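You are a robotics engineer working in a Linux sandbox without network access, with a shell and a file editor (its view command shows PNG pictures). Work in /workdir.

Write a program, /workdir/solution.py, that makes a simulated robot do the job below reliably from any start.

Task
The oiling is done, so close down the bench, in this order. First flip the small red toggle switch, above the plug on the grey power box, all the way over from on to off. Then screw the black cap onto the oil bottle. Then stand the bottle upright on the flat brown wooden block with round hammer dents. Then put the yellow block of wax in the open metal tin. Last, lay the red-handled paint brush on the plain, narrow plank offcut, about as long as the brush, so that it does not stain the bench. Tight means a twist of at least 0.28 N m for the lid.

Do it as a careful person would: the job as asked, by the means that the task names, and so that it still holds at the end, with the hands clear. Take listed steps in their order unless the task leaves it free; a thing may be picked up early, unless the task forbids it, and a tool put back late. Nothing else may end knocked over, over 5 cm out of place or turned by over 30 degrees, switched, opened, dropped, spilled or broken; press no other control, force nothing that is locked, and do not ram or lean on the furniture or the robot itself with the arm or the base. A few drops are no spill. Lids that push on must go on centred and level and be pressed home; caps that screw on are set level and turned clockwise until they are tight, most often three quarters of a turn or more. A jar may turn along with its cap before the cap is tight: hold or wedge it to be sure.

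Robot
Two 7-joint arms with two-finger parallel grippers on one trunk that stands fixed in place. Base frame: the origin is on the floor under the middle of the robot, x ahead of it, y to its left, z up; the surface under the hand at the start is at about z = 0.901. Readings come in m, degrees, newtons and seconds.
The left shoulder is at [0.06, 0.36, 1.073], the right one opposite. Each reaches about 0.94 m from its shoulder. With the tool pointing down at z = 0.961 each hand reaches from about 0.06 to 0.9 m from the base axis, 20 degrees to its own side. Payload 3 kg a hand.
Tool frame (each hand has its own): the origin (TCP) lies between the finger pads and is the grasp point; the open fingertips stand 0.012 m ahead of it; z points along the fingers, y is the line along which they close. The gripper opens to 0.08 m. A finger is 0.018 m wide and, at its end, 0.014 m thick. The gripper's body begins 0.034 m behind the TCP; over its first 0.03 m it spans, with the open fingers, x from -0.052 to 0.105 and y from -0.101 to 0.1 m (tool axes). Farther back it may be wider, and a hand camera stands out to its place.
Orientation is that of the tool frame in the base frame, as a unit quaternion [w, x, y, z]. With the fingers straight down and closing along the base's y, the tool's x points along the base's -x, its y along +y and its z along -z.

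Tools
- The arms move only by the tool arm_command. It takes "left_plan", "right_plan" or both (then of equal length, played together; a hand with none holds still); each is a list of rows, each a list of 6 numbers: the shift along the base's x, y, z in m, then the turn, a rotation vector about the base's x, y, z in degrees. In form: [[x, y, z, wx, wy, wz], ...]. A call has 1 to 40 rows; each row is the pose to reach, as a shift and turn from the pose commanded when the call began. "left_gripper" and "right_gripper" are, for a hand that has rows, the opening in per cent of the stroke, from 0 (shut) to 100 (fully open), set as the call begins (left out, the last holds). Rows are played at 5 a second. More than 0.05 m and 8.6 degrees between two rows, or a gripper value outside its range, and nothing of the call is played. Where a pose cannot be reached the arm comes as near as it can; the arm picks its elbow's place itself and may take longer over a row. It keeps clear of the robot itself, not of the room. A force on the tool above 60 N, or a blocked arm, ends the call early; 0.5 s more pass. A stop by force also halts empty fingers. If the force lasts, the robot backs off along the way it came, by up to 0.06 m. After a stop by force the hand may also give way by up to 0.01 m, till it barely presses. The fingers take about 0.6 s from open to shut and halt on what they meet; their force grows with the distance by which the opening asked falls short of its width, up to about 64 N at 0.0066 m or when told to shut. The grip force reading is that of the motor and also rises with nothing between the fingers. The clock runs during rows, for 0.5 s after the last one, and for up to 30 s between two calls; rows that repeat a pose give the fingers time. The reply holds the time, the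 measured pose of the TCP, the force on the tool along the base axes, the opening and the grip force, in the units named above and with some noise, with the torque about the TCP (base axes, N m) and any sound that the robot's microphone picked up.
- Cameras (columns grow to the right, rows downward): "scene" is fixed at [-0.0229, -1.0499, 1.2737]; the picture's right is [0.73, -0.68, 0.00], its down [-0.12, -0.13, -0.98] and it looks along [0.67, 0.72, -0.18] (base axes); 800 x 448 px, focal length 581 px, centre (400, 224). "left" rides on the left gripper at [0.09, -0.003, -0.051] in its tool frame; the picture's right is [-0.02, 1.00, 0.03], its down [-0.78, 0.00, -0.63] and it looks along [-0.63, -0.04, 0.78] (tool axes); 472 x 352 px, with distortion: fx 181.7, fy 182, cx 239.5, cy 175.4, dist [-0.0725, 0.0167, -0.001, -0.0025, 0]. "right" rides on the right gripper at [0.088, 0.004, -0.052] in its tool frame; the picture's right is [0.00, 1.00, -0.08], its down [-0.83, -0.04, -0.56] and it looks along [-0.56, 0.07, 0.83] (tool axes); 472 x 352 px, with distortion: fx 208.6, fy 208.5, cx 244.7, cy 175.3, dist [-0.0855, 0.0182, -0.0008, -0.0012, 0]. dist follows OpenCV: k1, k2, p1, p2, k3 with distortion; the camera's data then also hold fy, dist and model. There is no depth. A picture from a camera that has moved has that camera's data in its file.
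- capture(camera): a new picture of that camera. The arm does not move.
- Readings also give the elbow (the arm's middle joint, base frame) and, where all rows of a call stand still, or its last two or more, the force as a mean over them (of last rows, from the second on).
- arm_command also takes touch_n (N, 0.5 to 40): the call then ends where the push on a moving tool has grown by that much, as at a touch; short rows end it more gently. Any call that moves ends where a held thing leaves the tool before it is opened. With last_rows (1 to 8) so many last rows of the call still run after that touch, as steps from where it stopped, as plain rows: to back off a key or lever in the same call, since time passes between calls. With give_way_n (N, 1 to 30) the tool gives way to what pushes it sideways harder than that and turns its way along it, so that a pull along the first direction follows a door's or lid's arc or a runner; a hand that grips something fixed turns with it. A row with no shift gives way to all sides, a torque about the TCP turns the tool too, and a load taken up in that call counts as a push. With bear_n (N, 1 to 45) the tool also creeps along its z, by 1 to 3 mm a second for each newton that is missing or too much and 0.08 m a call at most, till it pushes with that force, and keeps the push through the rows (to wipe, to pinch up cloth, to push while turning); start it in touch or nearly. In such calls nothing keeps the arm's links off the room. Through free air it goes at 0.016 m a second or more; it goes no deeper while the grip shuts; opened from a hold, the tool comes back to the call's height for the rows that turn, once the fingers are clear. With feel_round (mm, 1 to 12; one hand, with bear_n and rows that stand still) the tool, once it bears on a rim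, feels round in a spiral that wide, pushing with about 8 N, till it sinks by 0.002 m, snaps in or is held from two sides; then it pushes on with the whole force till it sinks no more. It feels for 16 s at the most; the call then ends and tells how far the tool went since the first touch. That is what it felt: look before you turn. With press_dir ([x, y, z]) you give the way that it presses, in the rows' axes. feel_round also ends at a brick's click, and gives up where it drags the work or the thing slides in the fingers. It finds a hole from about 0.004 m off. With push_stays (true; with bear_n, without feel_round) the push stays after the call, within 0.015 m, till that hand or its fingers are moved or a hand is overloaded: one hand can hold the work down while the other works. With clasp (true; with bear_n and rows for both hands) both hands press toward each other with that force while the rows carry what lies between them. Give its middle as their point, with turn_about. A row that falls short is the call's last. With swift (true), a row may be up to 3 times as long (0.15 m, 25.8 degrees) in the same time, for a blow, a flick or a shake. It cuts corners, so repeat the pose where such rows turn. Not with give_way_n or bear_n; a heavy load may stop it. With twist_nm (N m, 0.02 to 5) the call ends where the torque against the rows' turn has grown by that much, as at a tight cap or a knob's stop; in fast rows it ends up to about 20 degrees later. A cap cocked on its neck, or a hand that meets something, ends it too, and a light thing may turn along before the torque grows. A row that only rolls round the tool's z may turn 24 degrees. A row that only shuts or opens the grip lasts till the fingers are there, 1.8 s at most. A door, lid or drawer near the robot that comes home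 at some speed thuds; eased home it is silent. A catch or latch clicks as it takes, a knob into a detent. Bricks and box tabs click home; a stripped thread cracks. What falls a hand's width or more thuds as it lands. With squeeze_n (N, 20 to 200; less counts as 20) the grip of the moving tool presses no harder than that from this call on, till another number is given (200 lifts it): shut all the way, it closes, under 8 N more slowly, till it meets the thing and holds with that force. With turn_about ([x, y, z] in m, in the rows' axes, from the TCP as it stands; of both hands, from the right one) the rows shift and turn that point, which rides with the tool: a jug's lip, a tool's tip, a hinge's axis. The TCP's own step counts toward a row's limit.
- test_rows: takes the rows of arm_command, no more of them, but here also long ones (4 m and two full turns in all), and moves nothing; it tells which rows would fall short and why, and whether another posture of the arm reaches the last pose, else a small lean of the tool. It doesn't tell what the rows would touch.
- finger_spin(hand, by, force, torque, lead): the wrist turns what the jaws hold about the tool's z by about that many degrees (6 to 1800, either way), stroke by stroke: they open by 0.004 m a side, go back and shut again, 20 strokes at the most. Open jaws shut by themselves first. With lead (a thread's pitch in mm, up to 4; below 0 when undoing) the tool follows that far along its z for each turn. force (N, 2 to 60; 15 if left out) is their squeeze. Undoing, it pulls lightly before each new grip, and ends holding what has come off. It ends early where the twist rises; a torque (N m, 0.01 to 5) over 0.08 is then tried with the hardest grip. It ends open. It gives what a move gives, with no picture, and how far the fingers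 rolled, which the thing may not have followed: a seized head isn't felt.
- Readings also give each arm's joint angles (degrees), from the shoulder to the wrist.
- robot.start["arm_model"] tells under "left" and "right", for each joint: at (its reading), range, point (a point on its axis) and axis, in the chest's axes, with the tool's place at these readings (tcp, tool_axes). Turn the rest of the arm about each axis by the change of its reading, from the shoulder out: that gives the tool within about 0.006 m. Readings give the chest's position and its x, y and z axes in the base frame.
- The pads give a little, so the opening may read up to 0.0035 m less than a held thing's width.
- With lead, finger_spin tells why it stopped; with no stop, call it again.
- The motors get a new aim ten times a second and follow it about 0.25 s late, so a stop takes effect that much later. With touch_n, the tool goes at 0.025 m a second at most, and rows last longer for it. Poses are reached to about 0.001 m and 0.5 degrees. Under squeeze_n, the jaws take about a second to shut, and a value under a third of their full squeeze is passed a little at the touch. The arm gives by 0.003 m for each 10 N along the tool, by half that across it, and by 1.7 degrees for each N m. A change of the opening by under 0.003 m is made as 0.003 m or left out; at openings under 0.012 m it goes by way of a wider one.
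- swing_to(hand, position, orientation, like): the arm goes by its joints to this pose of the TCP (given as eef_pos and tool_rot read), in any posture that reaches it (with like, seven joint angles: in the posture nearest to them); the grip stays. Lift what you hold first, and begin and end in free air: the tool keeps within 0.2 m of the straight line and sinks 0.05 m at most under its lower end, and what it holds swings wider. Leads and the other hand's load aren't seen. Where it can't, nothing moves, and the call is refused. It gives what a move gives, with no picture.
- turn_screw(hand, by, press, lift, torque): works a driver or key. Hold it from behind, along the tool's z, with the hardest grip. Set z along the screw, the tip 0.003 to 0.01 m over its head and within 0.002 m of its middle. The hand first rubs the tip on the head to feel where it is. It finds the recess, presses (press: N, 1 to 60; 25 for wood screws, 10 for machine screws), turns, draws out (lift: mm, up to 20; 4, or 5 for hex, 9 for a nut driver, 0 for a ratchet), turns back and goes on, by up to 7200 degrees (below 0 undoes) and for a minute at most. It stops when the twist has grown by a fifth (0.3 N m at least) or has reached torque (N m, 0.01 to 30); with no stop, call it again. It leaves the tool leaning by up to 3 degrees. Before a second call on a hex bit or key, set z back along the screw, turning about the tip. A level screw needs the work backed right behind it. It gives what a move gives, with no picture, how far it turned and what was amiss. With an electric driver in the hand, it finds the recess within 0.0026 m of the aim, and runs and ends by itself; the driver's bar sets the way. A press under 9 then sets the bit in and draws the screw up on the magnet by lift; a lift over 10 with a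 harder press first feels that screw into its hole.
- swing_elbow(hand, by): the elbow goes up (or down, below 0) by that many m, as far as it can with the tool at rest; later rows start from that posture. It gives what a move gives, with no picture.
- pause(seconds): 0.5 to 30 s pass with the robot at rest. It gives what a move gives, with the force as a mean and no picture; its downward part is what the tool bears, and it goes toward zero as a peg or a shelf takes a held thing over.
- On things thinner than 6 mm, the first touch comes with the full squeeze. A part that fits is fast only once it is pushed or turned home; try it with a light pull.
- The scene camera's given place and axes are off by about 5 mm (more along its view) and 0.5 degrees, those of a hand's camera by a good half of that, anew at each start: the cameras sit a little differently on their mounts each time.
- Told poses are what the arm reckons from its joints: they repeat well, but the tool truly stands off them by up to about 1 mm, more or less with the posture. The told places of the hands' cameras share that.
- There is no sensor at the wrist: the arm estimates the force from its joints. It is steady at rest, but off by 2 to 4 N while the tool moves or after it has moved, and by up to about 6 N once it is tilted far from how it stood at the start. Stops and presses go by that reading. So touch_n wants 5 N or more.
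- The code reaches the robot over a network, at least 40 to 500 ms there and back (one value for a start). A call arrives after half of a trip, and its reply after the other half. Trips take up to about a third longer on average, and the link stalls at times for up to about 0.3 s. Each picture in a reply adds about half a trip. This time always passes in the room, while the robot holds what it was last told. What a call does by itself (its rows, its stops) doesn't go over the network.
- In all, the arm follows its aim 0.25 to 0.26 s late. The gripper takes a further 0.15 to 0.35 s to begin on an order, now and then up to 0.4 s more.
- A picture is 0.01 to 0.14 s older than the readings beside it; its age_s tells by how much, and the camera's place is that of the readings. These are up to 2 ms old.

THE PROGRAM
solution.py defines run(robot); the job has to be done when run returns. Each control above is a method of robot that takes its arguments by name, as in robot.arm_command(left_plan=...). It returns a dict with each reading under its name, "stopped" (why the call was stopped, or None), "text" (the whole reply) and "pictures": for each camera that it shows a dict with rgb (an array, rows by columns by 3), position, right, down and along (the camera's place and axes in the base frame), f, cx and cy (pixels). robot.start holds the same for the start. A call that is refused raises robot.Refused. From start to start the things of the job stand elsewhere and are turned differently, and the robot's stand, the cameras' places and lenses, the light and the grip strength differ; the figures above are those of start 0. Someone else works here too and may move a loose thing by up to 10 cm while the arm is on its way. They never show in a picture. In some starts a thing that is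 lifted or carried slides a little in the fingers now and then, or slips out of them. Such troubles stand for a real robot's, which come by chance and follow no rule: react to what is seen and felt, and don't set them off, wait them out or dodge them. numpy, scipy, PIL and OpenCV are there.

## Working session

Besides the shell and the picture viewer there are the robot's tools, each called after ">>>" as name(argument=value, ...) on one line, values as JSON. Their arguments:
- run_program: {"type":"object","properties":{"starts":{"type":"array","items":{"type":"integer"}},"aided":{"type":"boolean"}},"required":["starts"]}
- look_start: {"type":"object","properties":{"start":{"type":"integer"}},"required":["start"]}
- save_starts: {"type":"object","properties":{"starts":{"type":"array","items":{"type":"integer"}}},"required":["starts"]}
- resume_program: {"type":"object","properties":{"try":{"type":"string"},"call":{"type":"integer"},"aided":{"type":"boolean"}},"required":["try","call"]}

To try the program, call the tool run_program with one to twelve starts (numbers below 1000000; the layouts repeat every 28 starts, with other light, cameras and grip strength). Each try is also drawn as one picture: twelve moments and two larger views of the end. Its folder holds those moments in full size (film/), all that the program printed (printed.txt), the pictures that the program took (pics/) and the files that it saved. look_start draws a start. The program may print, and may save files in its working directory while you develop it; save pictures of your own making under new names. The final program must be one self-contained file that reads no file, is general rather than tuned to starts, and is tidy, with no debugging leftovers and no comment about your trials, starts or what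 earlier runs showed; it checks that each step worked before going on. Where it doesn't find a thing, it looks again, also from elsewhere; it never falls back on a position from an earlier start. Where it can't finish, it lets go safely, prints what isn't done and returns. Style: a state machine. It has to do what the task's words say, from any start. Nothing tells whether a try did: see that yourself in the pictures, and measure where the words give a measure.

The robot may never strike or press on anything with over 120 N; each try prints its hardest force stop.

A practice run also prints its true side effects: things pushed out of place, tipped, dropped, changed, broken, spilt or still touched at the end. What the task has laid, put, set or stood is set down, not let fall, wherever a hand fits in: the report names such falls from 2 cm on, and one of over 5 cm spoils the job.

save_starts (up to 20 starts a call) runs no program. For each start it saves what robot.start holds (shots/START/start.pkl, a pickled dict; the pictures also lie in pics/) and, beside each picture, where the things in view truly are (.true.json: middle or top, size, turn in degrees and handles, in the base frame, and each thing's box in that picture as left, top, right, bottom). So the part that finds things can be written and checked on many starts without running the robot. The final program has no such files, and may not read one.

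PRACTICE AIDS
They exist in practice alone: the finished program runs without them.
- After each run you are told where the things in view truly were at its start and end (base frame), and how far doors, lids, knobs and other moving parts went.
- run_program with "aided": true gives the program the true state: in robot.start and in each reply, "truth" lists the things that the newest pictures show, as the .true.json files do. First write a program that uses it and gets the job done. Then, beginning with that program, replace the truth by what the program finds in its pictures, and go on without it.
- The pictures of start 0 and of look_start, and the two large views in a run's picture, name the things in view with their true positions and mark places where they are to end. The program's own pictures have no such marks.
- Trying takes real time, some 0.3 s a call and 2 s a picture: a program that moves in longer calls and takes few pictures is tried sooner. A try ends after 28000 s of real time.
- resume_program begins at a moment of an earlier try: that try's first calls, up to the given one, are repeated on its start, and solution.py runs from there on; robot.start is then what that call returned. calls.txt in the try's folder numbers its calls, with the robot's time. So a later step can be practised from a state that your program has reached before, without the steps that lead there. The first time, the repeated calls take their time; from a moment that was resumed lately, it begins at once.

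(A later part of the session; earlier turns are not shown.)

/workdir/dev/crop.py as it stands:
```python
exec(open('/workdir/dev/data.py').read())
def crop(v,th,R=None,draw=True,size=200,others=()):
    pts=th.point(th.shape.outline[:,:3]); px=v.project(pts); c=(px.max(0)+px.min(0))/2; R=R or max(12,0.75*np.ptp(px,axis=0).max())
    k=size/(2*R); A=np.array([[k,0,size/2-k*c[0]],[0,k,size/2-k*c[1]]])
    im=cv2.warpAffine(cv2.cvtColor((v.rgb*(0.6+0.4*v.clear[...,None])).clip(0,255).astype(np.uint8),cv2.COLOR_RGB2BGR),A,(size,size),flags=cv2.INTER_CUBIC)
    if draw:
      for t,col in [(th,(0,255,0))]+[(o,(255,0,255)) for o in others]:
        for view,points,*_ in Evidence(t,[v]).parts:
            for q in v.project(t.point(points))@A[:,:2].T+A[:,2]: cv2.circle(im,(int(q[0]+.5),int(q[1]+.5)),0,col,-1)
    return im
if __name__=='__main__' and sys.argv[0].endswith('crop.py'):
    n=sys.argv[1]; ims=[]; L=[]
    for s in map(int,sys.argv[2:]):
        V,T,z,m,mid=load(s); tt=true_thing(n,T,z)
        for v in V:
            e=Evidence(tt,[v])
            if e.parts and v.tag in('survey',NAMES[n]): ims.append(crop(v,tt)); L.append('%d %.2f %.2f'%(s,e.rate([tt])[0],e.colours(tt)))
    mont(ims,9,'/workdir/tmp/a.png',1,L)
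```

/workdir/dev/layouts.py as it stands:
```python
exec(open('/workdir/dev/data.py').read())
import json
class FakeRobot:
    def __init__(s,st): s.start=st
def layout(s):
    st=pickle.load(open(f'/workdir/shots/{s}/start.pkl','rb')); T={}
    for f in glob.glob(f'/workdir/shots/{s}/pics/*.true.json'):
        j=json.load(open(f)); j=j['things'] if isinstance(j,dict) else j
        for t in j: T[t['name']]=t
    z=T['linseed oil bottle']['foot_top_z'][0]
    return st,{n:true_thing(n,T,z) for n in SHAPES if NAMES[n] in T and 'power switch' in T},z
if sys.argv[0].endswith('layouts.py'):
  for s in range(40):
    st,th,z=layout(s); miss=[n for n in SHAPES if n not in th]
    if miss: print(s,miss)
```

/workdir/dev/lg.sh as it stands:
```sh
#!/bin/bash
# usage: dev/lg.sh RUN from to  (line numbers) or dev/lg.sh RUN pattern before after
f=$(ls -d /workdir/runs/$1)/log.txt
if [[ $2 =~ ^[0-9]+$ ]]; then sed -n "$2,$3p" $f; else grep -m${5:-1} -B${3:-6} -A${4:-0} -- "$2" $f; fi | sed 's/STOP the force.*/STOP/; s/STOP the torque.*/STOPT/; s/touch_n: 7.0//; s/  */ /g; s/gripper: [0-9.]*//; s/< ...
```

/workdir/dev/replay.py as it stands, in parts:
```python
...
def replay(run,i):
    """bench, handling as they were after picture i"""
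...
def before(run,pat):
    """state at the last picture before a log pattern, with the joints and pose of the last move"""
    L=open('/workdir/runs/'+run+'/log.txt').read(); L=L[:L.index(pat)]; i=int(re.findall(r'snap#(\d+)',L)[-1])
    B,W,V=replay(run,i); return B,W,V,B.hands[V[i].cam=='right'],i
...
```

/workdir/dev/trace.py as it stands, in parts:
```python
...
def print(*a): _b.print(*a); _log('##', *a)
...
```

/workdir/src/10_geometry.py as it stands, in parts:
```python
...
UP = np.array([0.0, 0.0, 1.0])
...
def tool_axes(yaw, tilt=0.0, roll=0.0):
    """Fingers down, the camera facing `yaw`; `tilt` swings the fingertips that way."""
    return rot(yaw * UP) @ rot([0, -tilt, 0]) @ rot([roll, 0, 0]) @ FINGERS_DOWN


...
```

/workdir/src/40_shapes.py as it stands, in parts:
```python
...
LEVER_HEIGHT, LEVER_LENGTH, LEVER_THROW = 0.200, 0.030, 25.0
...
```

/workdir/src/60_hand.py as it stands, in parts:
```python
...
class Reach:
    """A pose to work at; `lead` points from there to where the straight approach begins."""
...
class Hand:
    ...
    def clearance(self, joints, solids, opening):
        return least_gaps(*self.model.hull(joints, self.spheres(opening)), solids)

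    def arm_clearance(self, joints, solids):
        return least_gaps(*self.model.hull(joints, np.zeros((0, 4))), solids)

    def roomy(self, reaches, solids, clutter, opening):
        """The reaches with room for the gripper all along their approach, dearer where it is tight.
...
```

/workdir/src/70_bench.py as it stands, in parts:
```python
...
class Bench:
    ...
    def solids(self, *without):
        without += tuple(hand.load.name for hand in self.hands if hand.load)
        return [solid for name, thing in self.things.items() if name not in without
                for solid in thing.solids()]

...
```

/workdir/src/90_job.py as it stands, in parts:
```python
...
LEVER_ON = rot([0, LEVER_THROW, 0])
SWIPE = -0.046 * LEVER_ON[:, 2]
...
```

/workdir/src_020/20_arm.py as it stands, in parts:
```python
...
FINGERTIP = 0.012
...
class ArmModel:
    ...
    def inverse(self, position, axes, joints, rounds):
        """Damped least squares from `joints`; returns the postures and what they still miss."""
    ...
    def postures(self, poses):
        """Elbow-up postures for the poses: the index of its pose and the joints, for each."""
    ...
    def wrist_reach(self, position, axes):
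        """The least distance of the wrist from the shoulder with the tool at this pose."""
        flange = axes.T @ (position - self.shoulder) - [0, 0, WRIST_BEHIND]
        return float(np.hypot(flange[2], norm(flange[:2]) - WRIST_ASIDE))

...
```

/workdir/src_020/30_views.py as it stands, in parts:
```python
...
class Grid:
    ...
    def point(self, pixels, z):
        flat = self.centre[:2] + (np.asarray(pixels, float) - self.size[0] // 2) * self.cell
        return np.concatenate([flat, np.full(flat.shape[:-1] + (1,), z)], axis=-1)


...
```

```bash
cd /workdir && cat src/20_arm.py src/10_geometry.py
```

```text
# --------------------------------------------------------------------------------- arm model

FULL_OPENING = 0.08
FINGERTIP = 0.012
WRIST_BEHIND, WRIST_ASIDE = 0.207, 0.088
EASY_WRIST_REACH = 0.695


def tool_pose(readings, side):
    axes = Rotation.from_quat(readings[side + "_tool_rot"], scalar_first=True)
    return np.array(readings[side + "_eef_pos"]), axes.as_matrix()


class ArmModel:
    """Kinematics and a hull of spheres for one arm; the methods work on stacks of postures."""

    def __init__(self, start, side):
        model = start["arm_model"][side]
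        chest, origin = np.array(start["chest axes"]).T, np.array(start["chest position"])
        self.mirror = 1 if side == "right" else -1
        self.zero = np.array(model["at"])
        self.low, self.high = np.array(model["range"]).T + [[4], [-4]]
        self.points = np.array(model["point"]) @ chest.T + origin
        self.axes = unit(np.array(model["axis"]) @ chest.T)
        self.tcp = chest @ model["tcp"] + origin
        self.tool = Rotation.from_matrix(chest @ np.array(model["tool_axes"]).T).as_matrix()
        self.cross = np.array([np.cross(np.eye(3), axis) for axis in self.axes])
        self.shoulder = self.points[0]
        picture, (tcp, tool) = start["pictures"][side], tool_pose(start, side)
        self.lens = tool.T @ (picture["position"] - tcp)
        self.body = self._body_spheres(tool.T @ picture["along"])

    def _body_spheres(self, view_axis):
        """Rows of x, y, z, radius in the tool frame: palm, wrist, camera and the box opposite."""
        spheres = [(x, y, -0.037, 0.003) for x in (-0.015, 0.015)
                   for y in np.linspace(-0.09, 0.09, 13)]
        spheres += [(0, y, -0.058, 0.023) for y in np.linspace(-0.08, 0.08, 9)]
        spheres += [(0, y, z, 0.029) for y in np.linspace(-0.075, 0.075, 5) for z in (-0.085, -0.12)]
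        spheres += [(0, 0, z, 0.047) for z in (-0.135, -0.17, -0.207, -0.245)]
        spheres += [(-0.047, y, z, 0.005) for y in (-0.014, 0.014) for z in (-0.048, -0.076)]
        across = np.cross(view_axis, [0, 1, 0])
        for depth, u, y in itertools.product((0.007, 0.024), (-0.008, 0.008), (-0.008, 0.008)):
            spheres.append((*(self.lens - depth * view_axis + u * across + [0, y, 0]), 0.006))
        spheres.append((0.055, 0, -0.08, 0.01))
        return np.array(spheres)

    @staticmethod
    def finger_spheres(opening):
        profile = ((0.005, 0.007), (0.009, 0.007), (0.009, -0.006), (0.015, -0.016), (0.021, -0.026))
        return np.array([(x, side * (opening / 2 + y), z, 0.005)
                         for side in (-1, 1) for x in (-0.005, 0.005) for y, z in profile])

    def forward(self, joints):
        """TCP, tool axes, joint points and joint axes."""
        turns = np.radians(np.atleast_2d(joints) - self.zero)[..., None, None]
        steps = (np.eye(3) + np.sin(turns) * self.cross
                 + (1 - np.cos(turns)) * (self.cross @ self.cross))
        axes, shift = np.tile(np.eye(3), (len(turns), 1, 1)), np.zeros((len(turns), 3))
        points, directions = [], []
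        for j in range(7):
            points.append(axes @ self.points[j] + shift)
            directions.append(axes @ self.axes[j])
            axes = axes @ steps[:, j]
            shift = points[j] - axes @ self.points[j]
        return (axes @ self.tcp + shift, axes @ self.tool,
                np.stack(points, axis=1), np.stack(directions, axis=1))

    def inverse(self, position, axes, joints, rounds):
        """Damped least squares from `joints`; returns the postures and what they still miss."""
        joints = np.array(np.atleast_2d(joints), float)
        low, high = np.minimum(self.low, joints), np.maximum(self.high, joints)
        for _ in range(rounds):
            tcp, tool, points, directions = self.forward(joints)
            error = np.hstack([position - tcp, np.radians(rotvec(axes @ tool.mT)) / 4])[..., None]
            miss = norm(error[..., 0])
            if miss.max() < 2e-4:
                break
            jacobian = np.concatenate([np.cross(directions, tcp[:, None] - points),
                                       directions / 4], axis=2)
            pull = (jacobian @ error)[..., 0]
            jacobian[((joints <= low) & (pull < 0)) | ((joints >= high) & (pull > 0))] = 0
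            damping = (2e-5 + 0.01 * miss + 0.3 * miss ** 2)[:, None, None] * np.eye(6)
            change = jacobian @ np.linalg.solve(jacobian.mT @ jacobian + damping, error)
            joints = np.clip(joints + np.degrees(change[..., 0]), low, high)
        return joints, miss

    def postures(self, poses):
        """Elbow-up postures for the poses: the index of its pose and the joints, for each."""
        index, seeds = [], []
        for i, (position, axes) in enumerate(poses):
            if self.wrist_reach(position, axes) < EASY_WRIST_REACH + 0.025:
                facing = heading(position - self.shoulder) * self.mirror
                for spin in (-135, 40):
                    index.append(i)
                    seeds.append([facing, 20, 0, 90, 0, 65, spin])
        if not index:
            return np.zeros(0, int), np.zeros((0, 7))
        joints, miss = self.inverse(np.array([poses[i][0] for i in index]),
                                    np.array([poses[i][1] for i in index]), seeds, 45)
        return np.array(index)[miss < 5e-4], joints[miss < 5e-4]

    def follow(self, joints, poses):
        """The postures that the arm passes through along the poses, or None if it falls short."""
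        passed = []
        for position, axes in poses:
            after, miss = self.inverse(position, axes, joints, 14)
            if miss[0] > 1e-3 or np.abs(after[0] - joints).max() > 35:
                return None
            joints = after[0]
            passed.append(joints)
        return np.array(passed)

    def wrist_reach(self, position, axes):
        """The least distance of the wrist from the shoulder with the tool at this pose."""
        flange = axes.T @ (position - self.shoulder) - [0, 0, WRIST_BEHIND]
        return float(np.hypot(flange[2], norm(flange[:2]) - WRIST_ASIDE))

    def drawn_in(self, position, axes):
        """The pose, shifted level towards the shoulder until it is in easy reach."""
        inward = unit(at_height(self.shoulder - position, 0))
        for _ in range(6):
            position = position + inward * max(self.wrist_reach(position, axes) - EASY_WRIST_REACH, 0)
        return position, axes

    def strain(self, joints):
        """A cost that grows as joints come near their limits or the elbow straightens."""
        room = np.minimum(joints - self.low, self.high - joints)
        room[:, 3] = np.minimum(room[:, 3], joints[:, 3] - 27)
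        return (np.maximum(1 - room / 22, 0) ** 2).sum(axis=1)

    def hull(self, joints, tool_spheres):
        """Centres (postures by spheres by 3) and radii of the given tool spheres and the arm."""
        tcp, tool, points, directions = self.forward(joints)
        elbow, wrist, bar = points[:, 3], points[:, 4], self.mirror * directions[:, 5]
        forearm = -self.mirror * directions[:, 4]
        links = [(self.shoulder + t * (points[:, 2] - self.shoulder), 0.062) for t in (0.5, 0.75)]
        links += [(elbow + t * directions[:, 3], 0.057) for t in (-0.06, 0, 0.06)]
        links += [(wrist + t * forearm, 0.057) for t in (0.32, 0.27, 0.22)]
        links += [(wrist + t * bar, 0.05) for t in (0, 0.04, 0.08)]
        links += [(wrist + t * forearm + s * bar, r) for t, s, r in
                  ((0.17, 0.04, 0.045), (0.12, 0.08, 0.035), (0.07, 0.09, 0.035))]
        links.append(((wrist + tcp - WRIST_BEHIND * tool[:, :, 2]) / 2, 0.05))
        centres = np.concatenate([tcp[:, None] + tool_spheres[:, :3] @ tool.mT,
                                  np.stack([centre for centre, _ in links], axis=1)], axis=1)
        return centres, np.r_[tool_spheres[:, 3], [radius for _, radius in links]]


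"""Close down the bench: switch off, cap the oil bottle, put bottle, wax and brush away.

The things are found by fitting their outlines to several pictures of the hand cameras, every
move is checked against a model of the arms and of what stands on the bench, and the job is a
state machine (class Job) whose states each verify their result before handing over.
Lengths are in metres and angles in degrees, in the base frame unless said otherwise.
"""
import itertools
from contextlib import suppress
from dataclasses import dataclass, replace
from enum import Enum, auto
from functools import partial

import cv2
import numpy as np
from scipy.optimize import least_squares
from scipy.spatial.transform import Rotation

# ---------------------------------------------------------------------------------- geometry

UP = np.array([0.0, 0.0, 1.0])
FINGERS_DOWN = np.diag([-1.0, 1.0, -1.0])


def rot(vector):
    return Rotation.from_rotvec(vector, degrees=True).as_matrix()


def rotvec(matrix):
    return Rotation.from_matrix(matrix).as_rotvec(degrees=True)


def norm(vectors):
    return np.linalg.norm(vectors, axis=-1)


def unit(vectors):
    return vectors / np.maximum(norm(vectors), 1e-12)[..., None]


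def wrap(angle, period=360.0):
    return (angle + period / 2) % period - period / 2


def heading(vector):
    return float(np.degrees(np.arctan2(vector[1], vector[0])))


def towards(angle):
    return np.array([np.cos(np.radians(angle)), np.sin(np.radians(angle)), 0.0])


def at_height(point, z):
    return np.array([point[0], point[1], z])


def tool_axes(yaw, tilt=0.0, roll=0.0):
    """Fingers down, the camera facing `yaw`; `tilt` swings the fingertips that way."""
    return rot(yaw * UP) @ rot([0, -tilt, 0]) @ rot([roll, 0, 0]) @ FINGERS_DOWN


def line(start, end, step=0.04, turn=8.0, long_way=False):
    """Poses from `start` (left out) to `end`; the turn about the vertical can go either way."""
    (p0, r0), (p1, r1) = start, end
    _, _, z, w = Rotation.from_matrix(r1 @ r0.T).as_quat()
    yaw = wrap(2 * np.degrees(np.arctan2(z, w)))
    lean = rotvec(rot(-yaw * UP) @ r1 @ r0.T)
    if long_way:
        yaw -= np.copysign(360, yaw)
    count = int(np.ceil(max(norm(p1 - p0) / step, np.hypot(yaw, norm(lean)) / turn, 1)))
    return [(p0 + t * (p1 - p0), rot(t * yaw * UP) @ rot(t * lean) @ r0)
            for t in np.arange(1, count + 1) / count]


@dataclass
class Solid:
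    """An upright box, or without a yaw a cylinder or tube: `half` then holds its radii."""
    top: np.ndarray
    half: tuple
    yaw: float = None
    depth: float = 1.0

    def distance(self, points):
        offset = points - self.top
        if self.yaw is None:
            radius = norm(offset[..., :2])
            gaps = [np.max([radius - self.half[0], *(bore - radius for bore in self.half[1:])], axis=0)]
        else:
            gaps = [np.abs(offset @ towards(self.yaw + 90 * i)) - self.half[i] for i in (0, 1)]
        gaps = np.stack(gaps + [np.maximum(offset[..., 2], -self.depth - offset[..., 2])], axis=-1)
        return norm(np.maximum(gaps, 0)) + np.minimum(gaps.max(axis=-1), 0)


def least_gaps(centres, radii, solids):
    """For each set of spheres in a stack, its least gap to the solids."""
    gaps = [(solid.distance(centres) - radii).min(axis=1) for solid in solids]
    return np.min([np.ones(len(centres)), *gaps], axis=0)


class Setback(Exception):
    """A step did not work out; the state machine decides what to try next."""
```

```bash
cd /workdir && ls runs/038_start122 runs/038_start116; cat runs/038_start122/printed.txt; cat runs/038_start116/printed.txt; dev/lg.sh 038_start116 1 60
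```

```text
runs/038_start116:
calls.txt
film
film.png
log.txt
pics
pics.pkl
printed.txt
solution.py
states.pkl

runs/038_start122:
calls.txt
film
film.png
log.txt
pics
pics.pkl
printed.txt
solution.py
states.pkl
twist n4 max 0.97 end 0.45
STAND_BOTTLE: the bottle is not where it was
SURVEY: not found: bottle
SURVEY: not found: bottle
SURVEY: not found: bottle
SURVEY: not found: bottle
SURVEY: not found: bottle
Not done: stand the bottle on the block; put the wax in the tin; lay the brush on the offcut
SWITCH_OFF: there is no free way to the work
SWITCH_OFF: there is no free way to the work
SWITCH_OFF: there is no free way to the work
SWITCH_OFF: there is no free way to the work
SWITCH_OFF: there is no free way to the work
SWITCH_OFF: there is no free way to the work
Not done: flip the switch to off; put the cap on the bottle; screw the cap tight; stand the bottle on the block; put the wax in the tin; lay the brush on the offcut
1 snap#0 l survey<survey
2 snap#1 r survey<survey
 survey z 0.8985 power box [1009.4 199.2 898.5] yaw-3 s0.34; beam [820.5 505.7 898.5] yaw92 s0.52; bottle [409.2 303.3 898.5] yaw0 s0.36; charger [799. 275. 898.5] yaw2 s
## SWITCH_OFF: there is no free way to the work
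18 t33 l go<park<clear_hands n12 p367.7,796.8,1338.9 o79.9 F0,-2,-0 Mz0.09 q-20,1,-35,78,0,102,-55  
19 t38 r go<park<clear_hands n22 p366.0,-797.6,1338.8 o79.9 F-1,1,2 Mz-0.02 q-4,1,-51,78,1,102,-56  
20 snap#12 l survey<survey
21 snap#13 r survey<survey
 survey z 0.8985 power box [1009.4 199.2 898.5] yaw-3 s0.34; beam [820.5 505.7 898.5] yaw92 s0.52; charger [799. 275. 898.5] yaw2 s0.36; bottle [409.3 302.7 898.5] yaw0 s
## SWITCH_OFF: there is no free way to the work
37 t72 l go<park<clear_hands n12 p367.5,797.0,1338.7 o79.9 F0,-2,-1 Mz-0.04 q-19,1,-36,78,1,101,-55  
38 t78 r go<park<clear_hands n22 p366.3,-798.1,1337.9 o79.9 F-1,0,0 Mz0.01 q-22,1,-34,77,1,102,-56  
39 snap#24 l survey<survey
40 snap#25 r survey<survey
 survey z 0.8985 power box [1009.4 199.2 898.5] yaw-3 s0.34; beam [820.5 505.7 898.5] yaw92 s0.52; charger [799. 275. 898.5] yaw2 s0.36; bottle [409.2 303.2 898.5] yaw0 s
## SWITCH_OFF: there is no free way to the work
56 t112 l go<park<clear_hands n12 p368.1,797.8,1338.2 o79.9 F0,-1,-1 Mz0.07 q-18,1,-37,77,1,102,-56  
57 t118 r go<park<clear_hands n22 p367.4,-797.7,1338.3 o79.9 F0,-0,0 Mz-0.11 q-41,1,-14,78,0,101,-55  
58 snap#36 l survey<survey
59 snap#37 r survey<survey
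 survey z 0.8985 power box [1009.4 199.2 898.5] yaw-3 s0.34; beam [820.5 505.7 898.5] yaw92 s0.52; charger [799. 275. 898.5] yaw2 s0.36; bottle [409.1 302.5 898.5] yaw0 s
## SWITCH_OFF: there is no free way to the work
75 t152 l go<park<clear_hands n12 p366.1,798.0,1338.6 o79.9 F1,-0,-1 Mz0.08 q-17,1,-38,78,1,102,-56  
76 t158 r go<park<clear_hands n22 p367.3,-796.1,1338.0 o79.9 F-0,0,1 Mz0.00 q-57,1,2,78,0,102,-55  
77 snap#48 l survey<survey
78 snap#49 r survey<survey
 survey z 0.8985 power box [1009.4 199.2 898.5] yaw-3 s0.34; beam [820.5 505.7 898.5] yaw92 s0.52; charger [799. 275. 898.5] yaw2 s0.36; bottle [409.1 302.7 898.5] yaw0 s
## SWITCH_OFF: there is no free way to the work
94 t192 l go<park<clear_hands n12 p366.3,798.2,1337.6 o79.9 F-0,-0,-1 Mz0.13 q-15,1,-40,78,1,102,-55  
95 t198 r go<park<clear_hands n22 p367.5,-797.6,1338.0 o79.9 F-0,-0,0 Mz-0.05 q-77,1,22,78,0,101,-55  
96 snap#60 l survey<survey
97 snap#61 r survey<survey
 survey z 0.8985 power box [1009.4 199.2 898.5] yaw-3 s0.34; beam [820.5 505.7 898.5] yaw92 s0.52; charger [799. 275. 898.5] yaw2 s0.36; bottle [409.4 302.6 898.5] yaw0 s
## SWITCH_OFF: there is no free way to the work
113 t232 l go<park<clear_hands n12 p366.8,797.1,1338.2 o79.9 F1,-1,0 Mz0.08 q-14,1,-42,78,1,101,-56  
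114 t238 r go<park<clear_hands n22 p367.6,-796.3,1339.3 o79.9 F0,-0,0 Mz0.04 q-114,1,60,78,-1,101,-54  
115 t242 r swing<park<clear_hands n0 p367.3,-798.7,1338.2 o79.9 F-0,1,-1 Mz-0.12 q-94,1,40,78,-1,101,-55 
## Not done: flip the switch to off; put the cap on the bottle; screw the cap tight; stand the bottle on the block; put the wax in the tin; lay the brush on the offcut
END []
cpu 26
```

View /workdir/runs/038_start116/film.png

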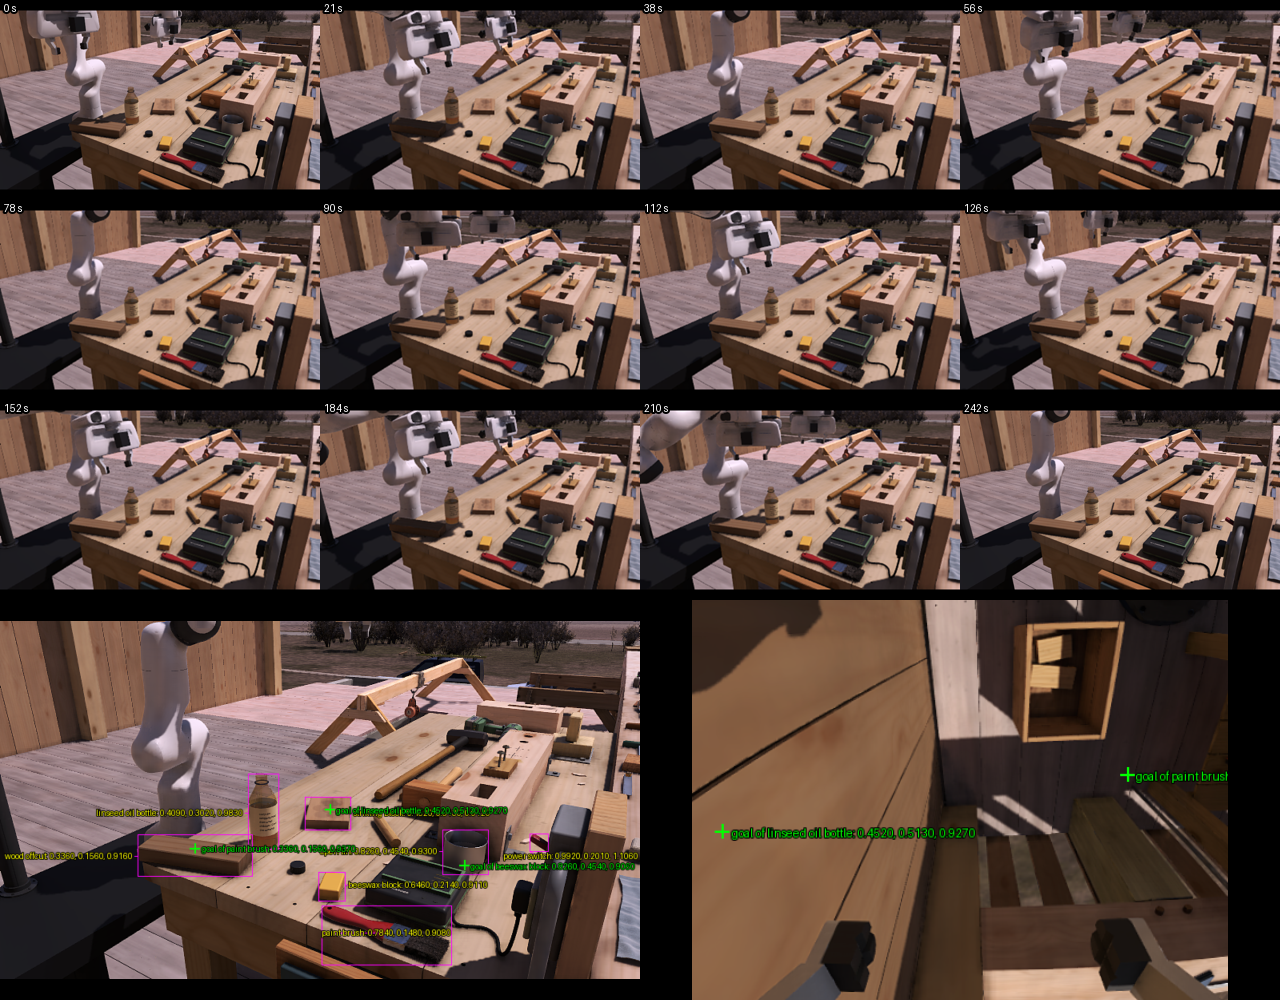

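```bash
cd /workdir && cat dev/rundata.py dev/trace.py; cat dev/t_plan.py
```

```text
exec(open('/workdir/dev/crop.py').read())
def load_run(d):
    d=glob.glob('/workdir/runs/'+d)[0] if not d.startswith('/') else d
    P=pickle.load(open(d+'/pics.pkl','rb')); K=pickle.load(open(d+'/states.pkl','rb'))
    for p in P: p['rgb']=cv2.imdecode(p['rgb'],1)
    st=dict(P[0]['readings']); st['pictures']={p['cam']:p for p in P[:2]}
    M={h:ArmModel(st,h) for h in('left','right')}; mounts={h:K[-1]['mounts'][h].copy() if K else np.zeros(6) for h in M}
    V=[]
    for p in P:
        r=p['readings']; C=[M[h].hull(np.array(r[h+'_joint angles']),np.vstack([M[h].body,M[h].finger_spheres(r[h+'_opening'])])) for h in M]
        v=View(p,mounts[p['cam']],np.vstack([c[0][0] for c in C]),np.concatenate([c[1] for c in C])); v.tag=p['tag']; v.truth=p['truth']; v.cam=p['cam']; v.readings=r; V.append(v)
        v.pose=np.array(r[v.cam+'_eef_pos']),Rotation.from_quat(r[v.cam+'_tool_rot'],scalar_first=True).as_matrix()
    return V,K,mounts
def bgr(v): return cv2.cvtColor(v.rgb.clip(0,255).astype(np.uint8),cv2.COLOR_RGB2BGR)
def overlay(v,things,k=2,gamma=1):
    im=cv2.resize(bgr(v),None,fx=k,fy=k,interpolation=cv2.INTER_CUBIC); im=(255*(im/255.)**gamma).astype(np.uint8)
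    for t in things:
        for view,points,*_ in Evidence(t,[v]).parts:
            for q in (v.project(t.point(points))+0.5)*k: cv2.circle(im,(int(q[0]),int(q[1])),1,(0,255,0),-1)
    return im
if sys.argv[0].endswith('rundata.py'):
    ims=[];L=[]
    for a in sys.argv[1:]:
        d,ii=a.split(':'); V,K,m=load_run(d)
        for i in map(int,ii.split(',')):
            i%=len(V); k=[k for k in K if k['pic']<=i][-1] if K and K[0]['pic']<=i else None; T=[]
            if k:
                sh=lambda n: CAPPED_BOTTLE if n=='bottle' and 'cap' not in k['things'] else SHAPES[n]
                T=[Thing(sh(n),*t) for n,t in {**k['things'],**k['held']}.items() if n not in('beam','charger')]
            ims.append(overlay(V[i],T)); L.append(a.split(':')[0]+' #%d'%i)
    c=2 if len(ims)<=4 else 3 if len(ims)<=9 else 4
    mont(ims,c,'/workdir/tmp/a.png',1.75/c,L)


# ======== dev tracing (not part of the final file)
import pickle as _pickle, sys as _sys, time as _time, traceback as _tb, builtins as _b
_plain_run = run; np.set_printoptions(suppress=True)
class _Proxy:
    def __init__(s, robot):
        s._r = robot; s.start = robot.start; s.Refused = robot.Refused; s.n = 0; s.rd = dict(robot.start); s.T = {}; s.pics = []
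    def __getattr__(s, name):
        f = getattr(s._r, name)
        def call(**a):
            fr = _sys._getframe(1); st = []
            while fr:
                if fr.f_code.co_name not in ('call','command','play','run','<module>','<listcomp>','w','_w','_dropping','try_travel') and fr.f_globals is globals(): st.append(fr.f_code.co_name)
                fr = fr.f_back
            try: r = f(**a)
            except s.Refused as e: print('refused', name, '<'.join(st[:3]), str(e)[:150]); raise
            s.n += 1
            for t in r.get('truth', []):
                o = s.T.get(t['name'])
                if t['name'] not in ('wood chip','oak peg'): s.T[t['name']] = t
            if name == 'capture':
                p = dict(r['pictures'][a['camera']]); p.update(cam=a['camera'], tag='survey' if 'survey' in st else '<'.join(st), truth=dict(s.T), n=s.n, readings={k: v for k, v in s.rd.items() if k not in ('pictures','truth','text')}); s.pics.append(p)
                if 'sweep' not in st: _log('%d snap#%d %s %s' % (s.n, len(s.pics)-1, a['camera'][0], '<'.join(st[1:])))
                return r
            s.rd.update(r)
            if getattr(s, 'job', None) and s.job.bench.height:
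                B = s.job.bench
                for H in B.hands:
                    if H.side+'_plan' in a or a.get('hand') == H.side:
                        gap = H.arm_clearance(np.array(s.rd[H.side+'_joint angles']), B.solids() + B.clutter)[0]
                        if gap < 0.02: print('arm gap %.3f call %d %s' % (gap, s.n, '<'.join(st[:3])))
            if r['stopped'] and ('blocked' in r['stopped'] or 'its limit' in r['stopped']): print('call %d %s: %s' % (s.n, '<'.join(st[:3]), r['stopped'][:150]))
            if 'sweep' in st and not r['stopped']: return r
            for h in ('left','right'):
                if h+'_plan' in a or a.get('hand') == h or name == 'pause':
                    o = {k: round(v, 2) if isinstance(v, float) else v for k, v in a.items() if not k.endswith('_plan') and k not in ('position','orientation','like','hand','seconds')}
                    g = s.rd; F = lambda v, d: ','.join('%.*f' % (d, x) for x in v)
                    _log('%d t%.0f %s %s n%d p%s o%.1f F%s Mz%.2f q%s %s %s %s' % (s.n, g['t'], h[0], '<'.join(st[:3]), len(a.get(h+'_plan', [])), F(np.array(g[h+'_eef_pos'])*1e3, 1), 1e3*g[h+'_opening'], F(g[h+'_ft_force'], 0), g[h+'_moment'][2], F(g[h+'_joint angles'], 0) if 'go' in st or 'swing' in st else '', str(o)[1:-1].replace("'", '').replace(h+'_', ''), 'STOP '+r['stopped'].split('): ')[-1][:48] if r['stopped'] else '', 'HEARD %s' % r['heard'] if r.get('heard') else ''))
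            return r
        return call
def _log(*a): _b.print(*a, file=_logf); _logf.flush()
def print(*a): _b.print(*a); _log('##', *a)
_TN = {'cap':'lid','bottle':'linseed oil bottle','tin':'open tin','brush':'paint brush','wax':'beeswax block','block':'striking block','offcut':'wood offcut'}
def _d(t): return '%s yaw%.0f s%.2f' % (np.round(t.position*1e3, 1), t.yaw, t.score)
def _after(cls, name, g):
    f = getattr(cls, name); static = isinstance(cls.__dict__[name], staticmethod)
    def _w(*a, **k):
        r = f(*a, **k); g(r, *a); return r
    setattr(cls, name, staticmethod(_w) if static else _w)
def run(robot):
    global _logf, _P
    _logf = open('log.txt', 'w'); _P = P = _Proxy(robot); keep = []
    tru = lambda n: (lambda t: ' true %s yaw%s' % (np.round(np.array(t['centre'])*1e3, 1), t.get('yaw')) if t else '')(P.T.get(_TN.get(n)))
    def state(b): keep.append(dict(pic=len(P.pics)-1, height=b.height, mounts={h.side: h.mount.copy() for h in b.hands}, things={n: (t.position, t.axes, t.scale) for n, t in b.things.items()}, held={h.load.name: (h.held.position, h.held.axes) for h in b.hands if h.load}))
    _after(Bench, 'locate', lambda r, b, n, *a: (state(b), _log('   locate', n, r, _d(b.things[n]), tru(n))))
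    _after(Bench, 'survey', lambda r, b, *a: (state(b), _log('   survey z %.4f' % b.height, '; '.join(n+' '+_d(t) for n, t in b.things.items()))))
    def yel(r, b, views):
        if 'wax' in b.handled and 'tin' in b.things:
            mouth = b.things['tin'].point(np.vstack([ring(r, TIN_HEIGHT) for r in (0.012, 0.022, 0.03)]))
            _log('   yellow', r, np.round([np.mean(v.sample(v.colours['yellow']*v.clear, v.project(mouth))) for v in views], 2))
    _after(Bench, 'wax_in_tin', yel); _after(Hand, 'go', lambda r, h, way, *a: r or print('fell short', h.side, len(way), np.round(way[-1][1][-1][0]-h.pose[0], 3), h.joints))
    _after(Handling, 'follow_slide', lambda r, *a: _log('   grasp', np.round(a[-2].load.grasp.position*1e3, 1), np.round(rotvec(a[-2].load.grasp.axes @ FINGERS_DOWN), 1), 'held', _d(a[-2].held), tru(a[-2].load.name)))
    _tw = Job.twist_home
    def _w(s, hand):
        r0, out, tn = hand.other.pose[1], [], hand.turn
        def w(*a, **k):
            r = tn(*a, **k); out.append(round(float(-rotvec(hand.other.pose[1] @ r0.T)[2] / 1.7), 2)); return r
        hand.turn = w
        try: _tw(s, hand)
        finally: del hand.turn; print('twist n%d max %.2f end %.2f' % (len(out), max(out), out[-1])); _log('   twists', out)
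    Job.twist_home = _w
    global refine
    _rf = refine
    def refine(g, *a, **k):
        r = _rf(g, *a, **k); who = _sys._getframe(1).f_code.co_name
        if who not in ('<genexpr>', 'search', 'locate'): _log('   refine', who, _d(r))
        return r
    try: P.job = Job(P); P.job.run()
    except Exception: print(_tb.format_exc())
    _log('END', [(n, P.T[n]['tilt'], P.T[n]['foot_top_z']) for n in ('beeswax block', 'open tin', 'lid', 'linseed oil bottle') if n in P.T])
    _log('cpu %.0f' % _time.process_time())
    for p in P.pics: p['rgb'] = cv2.imencode('.png', np.asarray(p['rgb']))[1]
    _pickle.dump(P.pics, open('pics.pkl', 'wb')); _pickle.dump(keep, open('states.pkl', 'wb'))
exec(open('/workdir/dev/layouts.py').read())
from multiprocessing import Pool
def world(s):
    st,th,z=layout(s); b=th['power box']; th['charger']=Thing(SHAPES['charger'],b.point([-0.208,0.080,0]),b.axes@rot(CY*UP))
    rb=FakeRobot(st); rd=dict(st); H=[Hand(rb,rd,x) for x in('left','right')]; H[0].other,H[1].other=H[1],H[0]
    B=Bench(rb,H); B.height=z; B.things=th; th.pop('cap',None)
    return B,Handling(B)
V,T,z,m,mid=load(1); CY=true_thing('charger',T,z).yaw-true_thing('power box',T,z).yaw; del V
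def desc(axes):
    return '%4d/%3d'%(heading(-axes[:,0]),np.degrees(np.arccos(min(1,-axes[2,2]))))
def f(s):
    B,W=world(s); out='%2d'%s
    out+=' bottle d '+' '.join('%.2f'%norm((B.things['bottle'].position-h.model.shoulder)[:2]) for h in B.hands)
    B.things['bottle'].shape=CAPPED_BOTTLE
    for e in(BOTTLE,WAX,BRUSH):
        t=time.time()
        try:
            c,h,g=W.choose_grasp(e); out+=(" detour %.1f"%W.choose_grasp(W.detour(e))[0] if e in(CAP,WAX) and c>3.5 else ""); p=W.picks(h,e.thing,g)[0]; d=W.drops(h,e,g)[0]; ax=d.axes@g.axes.T; pos=d.position-ax@g.position
            out+=' | %s g%.1f p%.1f d%.1f %s'%(h.side[0],g.cost,p.cost,d.cost,desc(d.axes))
            if e is WAX: out+=' pit%3d rol%3d z%2d'%(np.degrees(np.arcsin(ax[2,0])),np.degrees(np.arcsin(ax[2,1])),1e3*(pos[2]-B.height-.004))
        except AttributeError as x: out+=' | FAIL'
        out+=' %.0fs'%(time.time()-t)
        B.things[e.thing]=replace(e.places(B.things[e.thing],B.things[e.goal])[0].thing,axes=np.eye(3))
    return out
if sys.argv[0].endswith('t_plan.py'):
    for o in Pool(2).map(f,list(map(int,sys.argv[1:])) or range(28)): print(o)
```

```bash
cd /workdir && cat > tmp/s116.py <<'EOF'
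exec(open('/workdir/dev/replay.py').read())
B,W,V,h,i=before('038_start116','no free way')
h=B.hands[0]; m=h.model
box=B.things['power box']; solids=B.solids()
print(m.shoulder, box.position, box.yaw, B.things['bottle'].position, B.things['bottle'].solids())
edge = box.point(LEVER_HEIGHT * UP + LEVER_ON @ [0.007 - LEVER_LENGTH, 0, 0.011]); print(edge, SWIPE, LEVER_THROW)
for aside,tilt in itertools.product((0,-12,12,-24,24),(48,58,63,68,73,78,88)):
    axes=tool_axes(box.yaw+aside,tilt)
    r=Reach(edge - axes @ [0.009, 0, FINGERTIP], axes, box.axes @ [-0.048, 0, 0.014],0)
    ro=h.roomy([r],solids,B.clutter,0)
    idx,P=m.postures([r.hover])
    s='%3d %2d roomy %d wr %.3f %.3f %.3f'%(aside,tilt,len(ro),m.wrist_reach(*r.hover),m.wrist_reach(r.position,axes),m.wrist_reach(r.position+box.axes@SWIPE,axes))
    for p in P:
        w,ms=m.inverse(r.position,axes,p,20); e,ms2=m.inverse(r.position+box.axes@SWIPE,axes,p,20)
        s+=' | q4 %.0f %.0f %.0f miss %.4f %.4f gaps %.3f %.3f %.3f'%(p[3],w[0,3],e[0,3],ms[0],ms2[0],h.arm_clearance(p,solids)[0],h.arm_clearance(w,solids)[0],h.clearance(e,solids+B.clutter,0)[0])
    print(s)
EOF
python tmp/s116.py; grep -n "LEVER\|BOTTLE_\|CAPPED" src/40_shapes.py
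```

```text
9:BOTTLE_RADIUS, BOTTLE_HEIGHT, CAPPED_HEIGHT = 0.032, 0.168, 0.173
15:LEVER_HEIGHT, LEVER_LENGTH, LEVER_THROW = 0.200, 0.030, 25.0
89:    body = [flanks(BOTTLE_RADIUS - 0.0005, 0.01, 0.105, 6), circle(0.031, 0.105, count=16),
91:    solids = [(0, 0, 0.12, (0.037,)), (0, 0, 0.14, (0.03,)), (0, 0, CAPPED_HEIGHT, (0.018,))]
93:        cap = cap_shape(CAPPED_HEIGHT - CAP_HEIGHT)
141:    return LEVER_HEIGHT * UP - np.outer(shares, LEVER_LENGTH * rot([0, angle, 0])[:, 0])
150:    lever = box_outline(np.array([LEVER_LENGTH, 0.011, 0.008]))
151:    lever[:, :3] -= [LEVER_LENGTH / 2, 0, 0.004]
153:    lever[:, 2] += LEVER_HEIGHT
163:SHAPES = {"power box": power_box_shape(LEVER_THROW), "beam": beam_shape(),
169:SWITCHED_OFF = power_box_shape(-LEVER_THROW)
170:CAPPED_BOTTLE = bottle_shape(capped=True)Traceback (most recent call last):
  File "/workdir/tmp/s116.py", line 2, in <module>
    B,W,V,h,i=before('038_start116','no free way')
              ~~~~~~^^^^^^^^^^^^^^^^^^^^^^^^^^^^^^
  File "<string>", line 19, in before
  File "<string>", line 9, in replay
IndexError: list index out of range
```

```bash
cd /workdir && sed -i "s/B,W,V,h,i=before('038_start116','no free way')/B,W,V=replay('038_start116',11)/" tmp/s116.py && python tmp/s116.py
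```

```text
[0.1 0.4 1.1] [1.  0.2 0.9] -2.556155666047818 [0.4 0.3 0.9] [Solid(top=array([0.4, 0.3, 1. ]), half=array([0.]), yaw=None, depth=0.12), Solid(top=array([0.4, 0.3, 1. ]), half=array([0.]), yaw=None, depth=0.14), Solid(top=array([0.4, 0.3, 1.1]), half=array([0.]), yaw=None, depth=0.173)]
[1.  0.2 1.1] [-0. -0. -0.] 25.0
  0 48 roomy 1 wr 0.700 0.744 0.719 | q4 52 20 30 miss 0.0326 0.0002 gaps 0.093 -0.017 -0.001 | q4 53 10 32 miss 0.0308 0.0001 gaps 0.098 -0.046 0.004
  0 58 roomy 1 wr 0.681 0.726 0.703 | q4 62 38 49 miss 0.0074 0.0000 gaps 0.109 0.023 0.027 | q4 64 29 51 miss 0.0100 0.0000 gaps 0.116 -0.002 0.027
  0 63 roomy 1 wr 0.675 0.720 0.698 | q4 63 24 51 miss 0.0019 0.0000 gaps 0.109 -0.026 0.029 | q4 66 25 54 miss 0.0011 0.0000 gaps 0.116 -0.025 0.029
  0 68 roomy 1 wr 0.670 0.716 0.695 | q4 63 31 50 miss 0.0000 0.0000 gaps 0.104 -0.016 0.030 | q4 68 36 55 miss 0.0001 0.0000 gaps 0.111 0.002 0.030
  0 73 roomy 1 wr 0.668 0.715 0.694 | q4 60 31 47 miss 0.0000 0.0001 gaps 0.095 -0.021 0.026 | q4 68 38 55 miss 0.0001 0.0000 gaps 0.089 0.001 0.031
  0 78 roomy 1 wr 0.668 0.715 0.696 | q4 53 28 42 miss 0.0001 0.0000 gaps 0.072 -0.036 0.008 | q4 69 37 55 miss 0.0002 0.0000 gaps 0.069 -0.008 0.013
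  0 88 roomy 1 wr 0.673 0.721 0.701 | q4 68 24 51 miss 0.0014 0.0001 gaps 0.028 -0.059 -0.028
-12 48 roomy 1 wr 0.700 0.744 0.718 | q4 52 20 32 miss 0.0324 0.0001 gaps 0.095 -0.017 0.003 | q4 54 10 34 miss 0.0255 0.0001 gaps 0.098 -0.045 0.009
-12 58 roomy 1 wr 0.681 0.726 0.702 | q4 62 38 49 miss 0.0068 0.0000 gaps 0.113 0.023 0.026 | q4 65 30 52 miss 0.0089 0.0000 gaps 0.115 -0.000 0.026
-12 63 roomy 1 wr 0.674 0.720 0.697 | q4 63 25 51 miss 0.0012 0.0000 gaps 0.113 -0.025 0.027 | q4 67 28 55 miss 0.0006 0.0000 gaps 0.114 -0.017 0.027
-12 68 roomy 1 wr 0.670 0.716 0.695 | q4 63 31 50 miss 0.0000 0.0000 gaps 0.109 -0.010 0.028 | q4 69 37 56 miss 0.0000 0.0000 gaps 0.110 0.000 0.028
-12 73 roomy 1 wr 0.668 0.715 0.695 | q4 59 31 46 miss 0.0000 0.0001 gaps 0.095 -0.013 0.027 | q4 69 38 55 miss 0.0001 0.0000 gaps 0.102 -0.005 0.029
-12 78 roomy 1 wr 0.669 0.716 0.697 | q4 48 26 38 miss 0.0000 0.0000 gaps 0.061 -0.032 -0.002 | q4 68 34 52 miss 0.0000 0.0001 gaps 0.079 -0.024 0.016
-12 88 roomy 1 wr 0.676 0.723 0.705 | q4 53 22 37 miss 0.0046 0.0001 gaps 0.103 -0.061 0.023 | q4 64 21 42 miss 0.0044 0.0000 gaps 0.041 -0.059 -0.031
 12 48 roomy 1 wr 0.706 0.750 0.724 | q4 47 18 33 miss 0.0380 0.0059 gaps 0.075 -0.020 0.009 | q4 48 18 30 miss 0.0375 0.0068 gaps 0.086 -0.020 0.001
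 12 58 roomy 1 wr 0.687 0.731 0.707 | q4 59 23 45 miss 0.0199 0.0001 gaps 0.097 -0.017 0.026 | q4 60 22 46 miss 0.0169 0.0000 gaps 0.112 -0.021 0.026
 12 63 roomy 1 wr 0.680 0.725 0.702 | q4 61 35 48 miss 0.0061 0.0000 gaps 0.098 0.006 0.027 | q4 63 37 50 miss 0.0058 0.0000 gaps 0.116 0.018 0.027
 12 68 roomy 1 wr 0.674 0.720 0.697 | q4 62 25 50 miss 0.0016 0.0000 gaps 0.097 -0.032 0.028 | q4 65 27 52 miss 0.0005 0.0000 gaps 0.116 -0.018 0.028
 12 73 roomy 1 wr 0.670 0.716 0.695 | q4 62 30 50 miss 0.0000 0.0000 gaps 0.093 -0.038 0.029 | q4 66 34 53 miss 0.0001 0.0000 gaps 0.108 0.002 0.029
 12 78 roomy 1 wr 0.668 0.714 0.693 | q4 66 37 54 miss 0.0001 0.0000 gaps 0.097 0.005 0.031
 12 88 roomy 1 wr 0.666 0.713 0.692 | q4 58 33 49 miss 0.0000 0.0000 gaps 0.042 -0.062 -0.001 | q4 70 41 57 miss 0.0000 0.0000 gaps 0.072 -0.014 0.018
-24 48 roomy 1 wr 0.704 0.748 0.723 | q4 49 45 33 miss 0.0290 0.0034 gaps 0.087 0.062 0.012 | q4 50 39 34 miss 0.0333 0.0033 gaps 0.089 0.043 0.010
-24 58 roomy 1 wr 0.685 0.730 0.706 | q4 59 24 46 miss 0.0183 0.0000 gaps 0.111 -0.016 0.024 | q4 63 14 49 miss 0.0107 0.0000 gaps 0.110 -0.043 0.024
-24 63 roomy 1 wr 0.678 0.723 0.700 | q4 61 34 49 miss 0.0045 0.0000 gaps 0.114 0.010 0.025 | q4 66 35 53 miss 0.0042 0.0000 gaps 0.110 0.009 0.025
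-24 68 roomy 1 wr 0.673 0.719 0.696 | q4 62 25 49 miss 0.0002 0.0000 gaps 0.114 -0.023 0.026 | q4 68 31 55 miss 0.0000 0.0000 gaps 0.106 -0.012 0.026
-24 73 roomy 1 wr 0.669 0.716 0.694 | q4 61 30 48 miss 0.0000 0.0000 gaps 0.111 -0.007 0.028 | q4 68 37 55 miss 0.0001 0.0000 gaps 0.098 -0.007 0.028
-24 78 roomy 1 wr 0.668 0.714 0.693 | q4 59 31 47 miss 0.0000 0.0000 gaps 0.105 -0.005 0.029 | q4 67 37 53 miss 0.0001 0.0001 gaps 0.086 -0.018 0.024
-24 88 roomy 1 wr 0.667 0.713 0.693 | q4 59 28 47 miss 0.0001 0.0000 gaps 0.109 -0.010 0.029 | q4 53 32 46 miss 0.0000 0.0000 gaps 0.038 -0.064 -0.011
 24 48 roomy 1 wr 0.718 0.761 0.736 | q4 31 44 21 miss 0.0432 0.0218 gaps 0.017 0.058 -0.019 | q4 31 45 21 miss 0.0424 0.0212 gaps 0.038 0.065 -0.020
 24 58 roomy 1 wr 0.699 0.743 0.718 | q4 51 20 27 miss 0.0329 0.0001 gaps 0.067 -0.029 -0.030 | q4 52 20 30 miss 0.0311 0.0002 gaps 0.096 -0.021 -0.001
 24 63 roomy 1 wr 0.691 0.736 0.712 | q4 55 22 40 miss 0.0258 0.0001 gaps 0.069 -0.033 0.001 | q4 57 22 41 miss 0.0233 0.0001 gaps 0.105 -0.021 0.025
 24 68 roomy 1 wr 0.685 0.730 0.707 | q4 59 14 46 miss 0.0113 0.0000 gaps 0.110 -0.045 0.026
 24 73 roomy 1 wr 0.680 0.725 0.703 | q4 61 36 48 miss 0.0065 0.0000 gaps 0.112 0.014 0.028
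 24 78 roomy 1 wr 0.676 0.721 0.700 | q4 62 24 49 miss 0.0040 0.0000 gaps 0.113 -0.026 0.029
 24 88 roomy 1 wr 0.671 0.717 0.696 | q4 63 30 51 miss 0.0001 0.0000 gaps 0.105 -0.011 0.030
```

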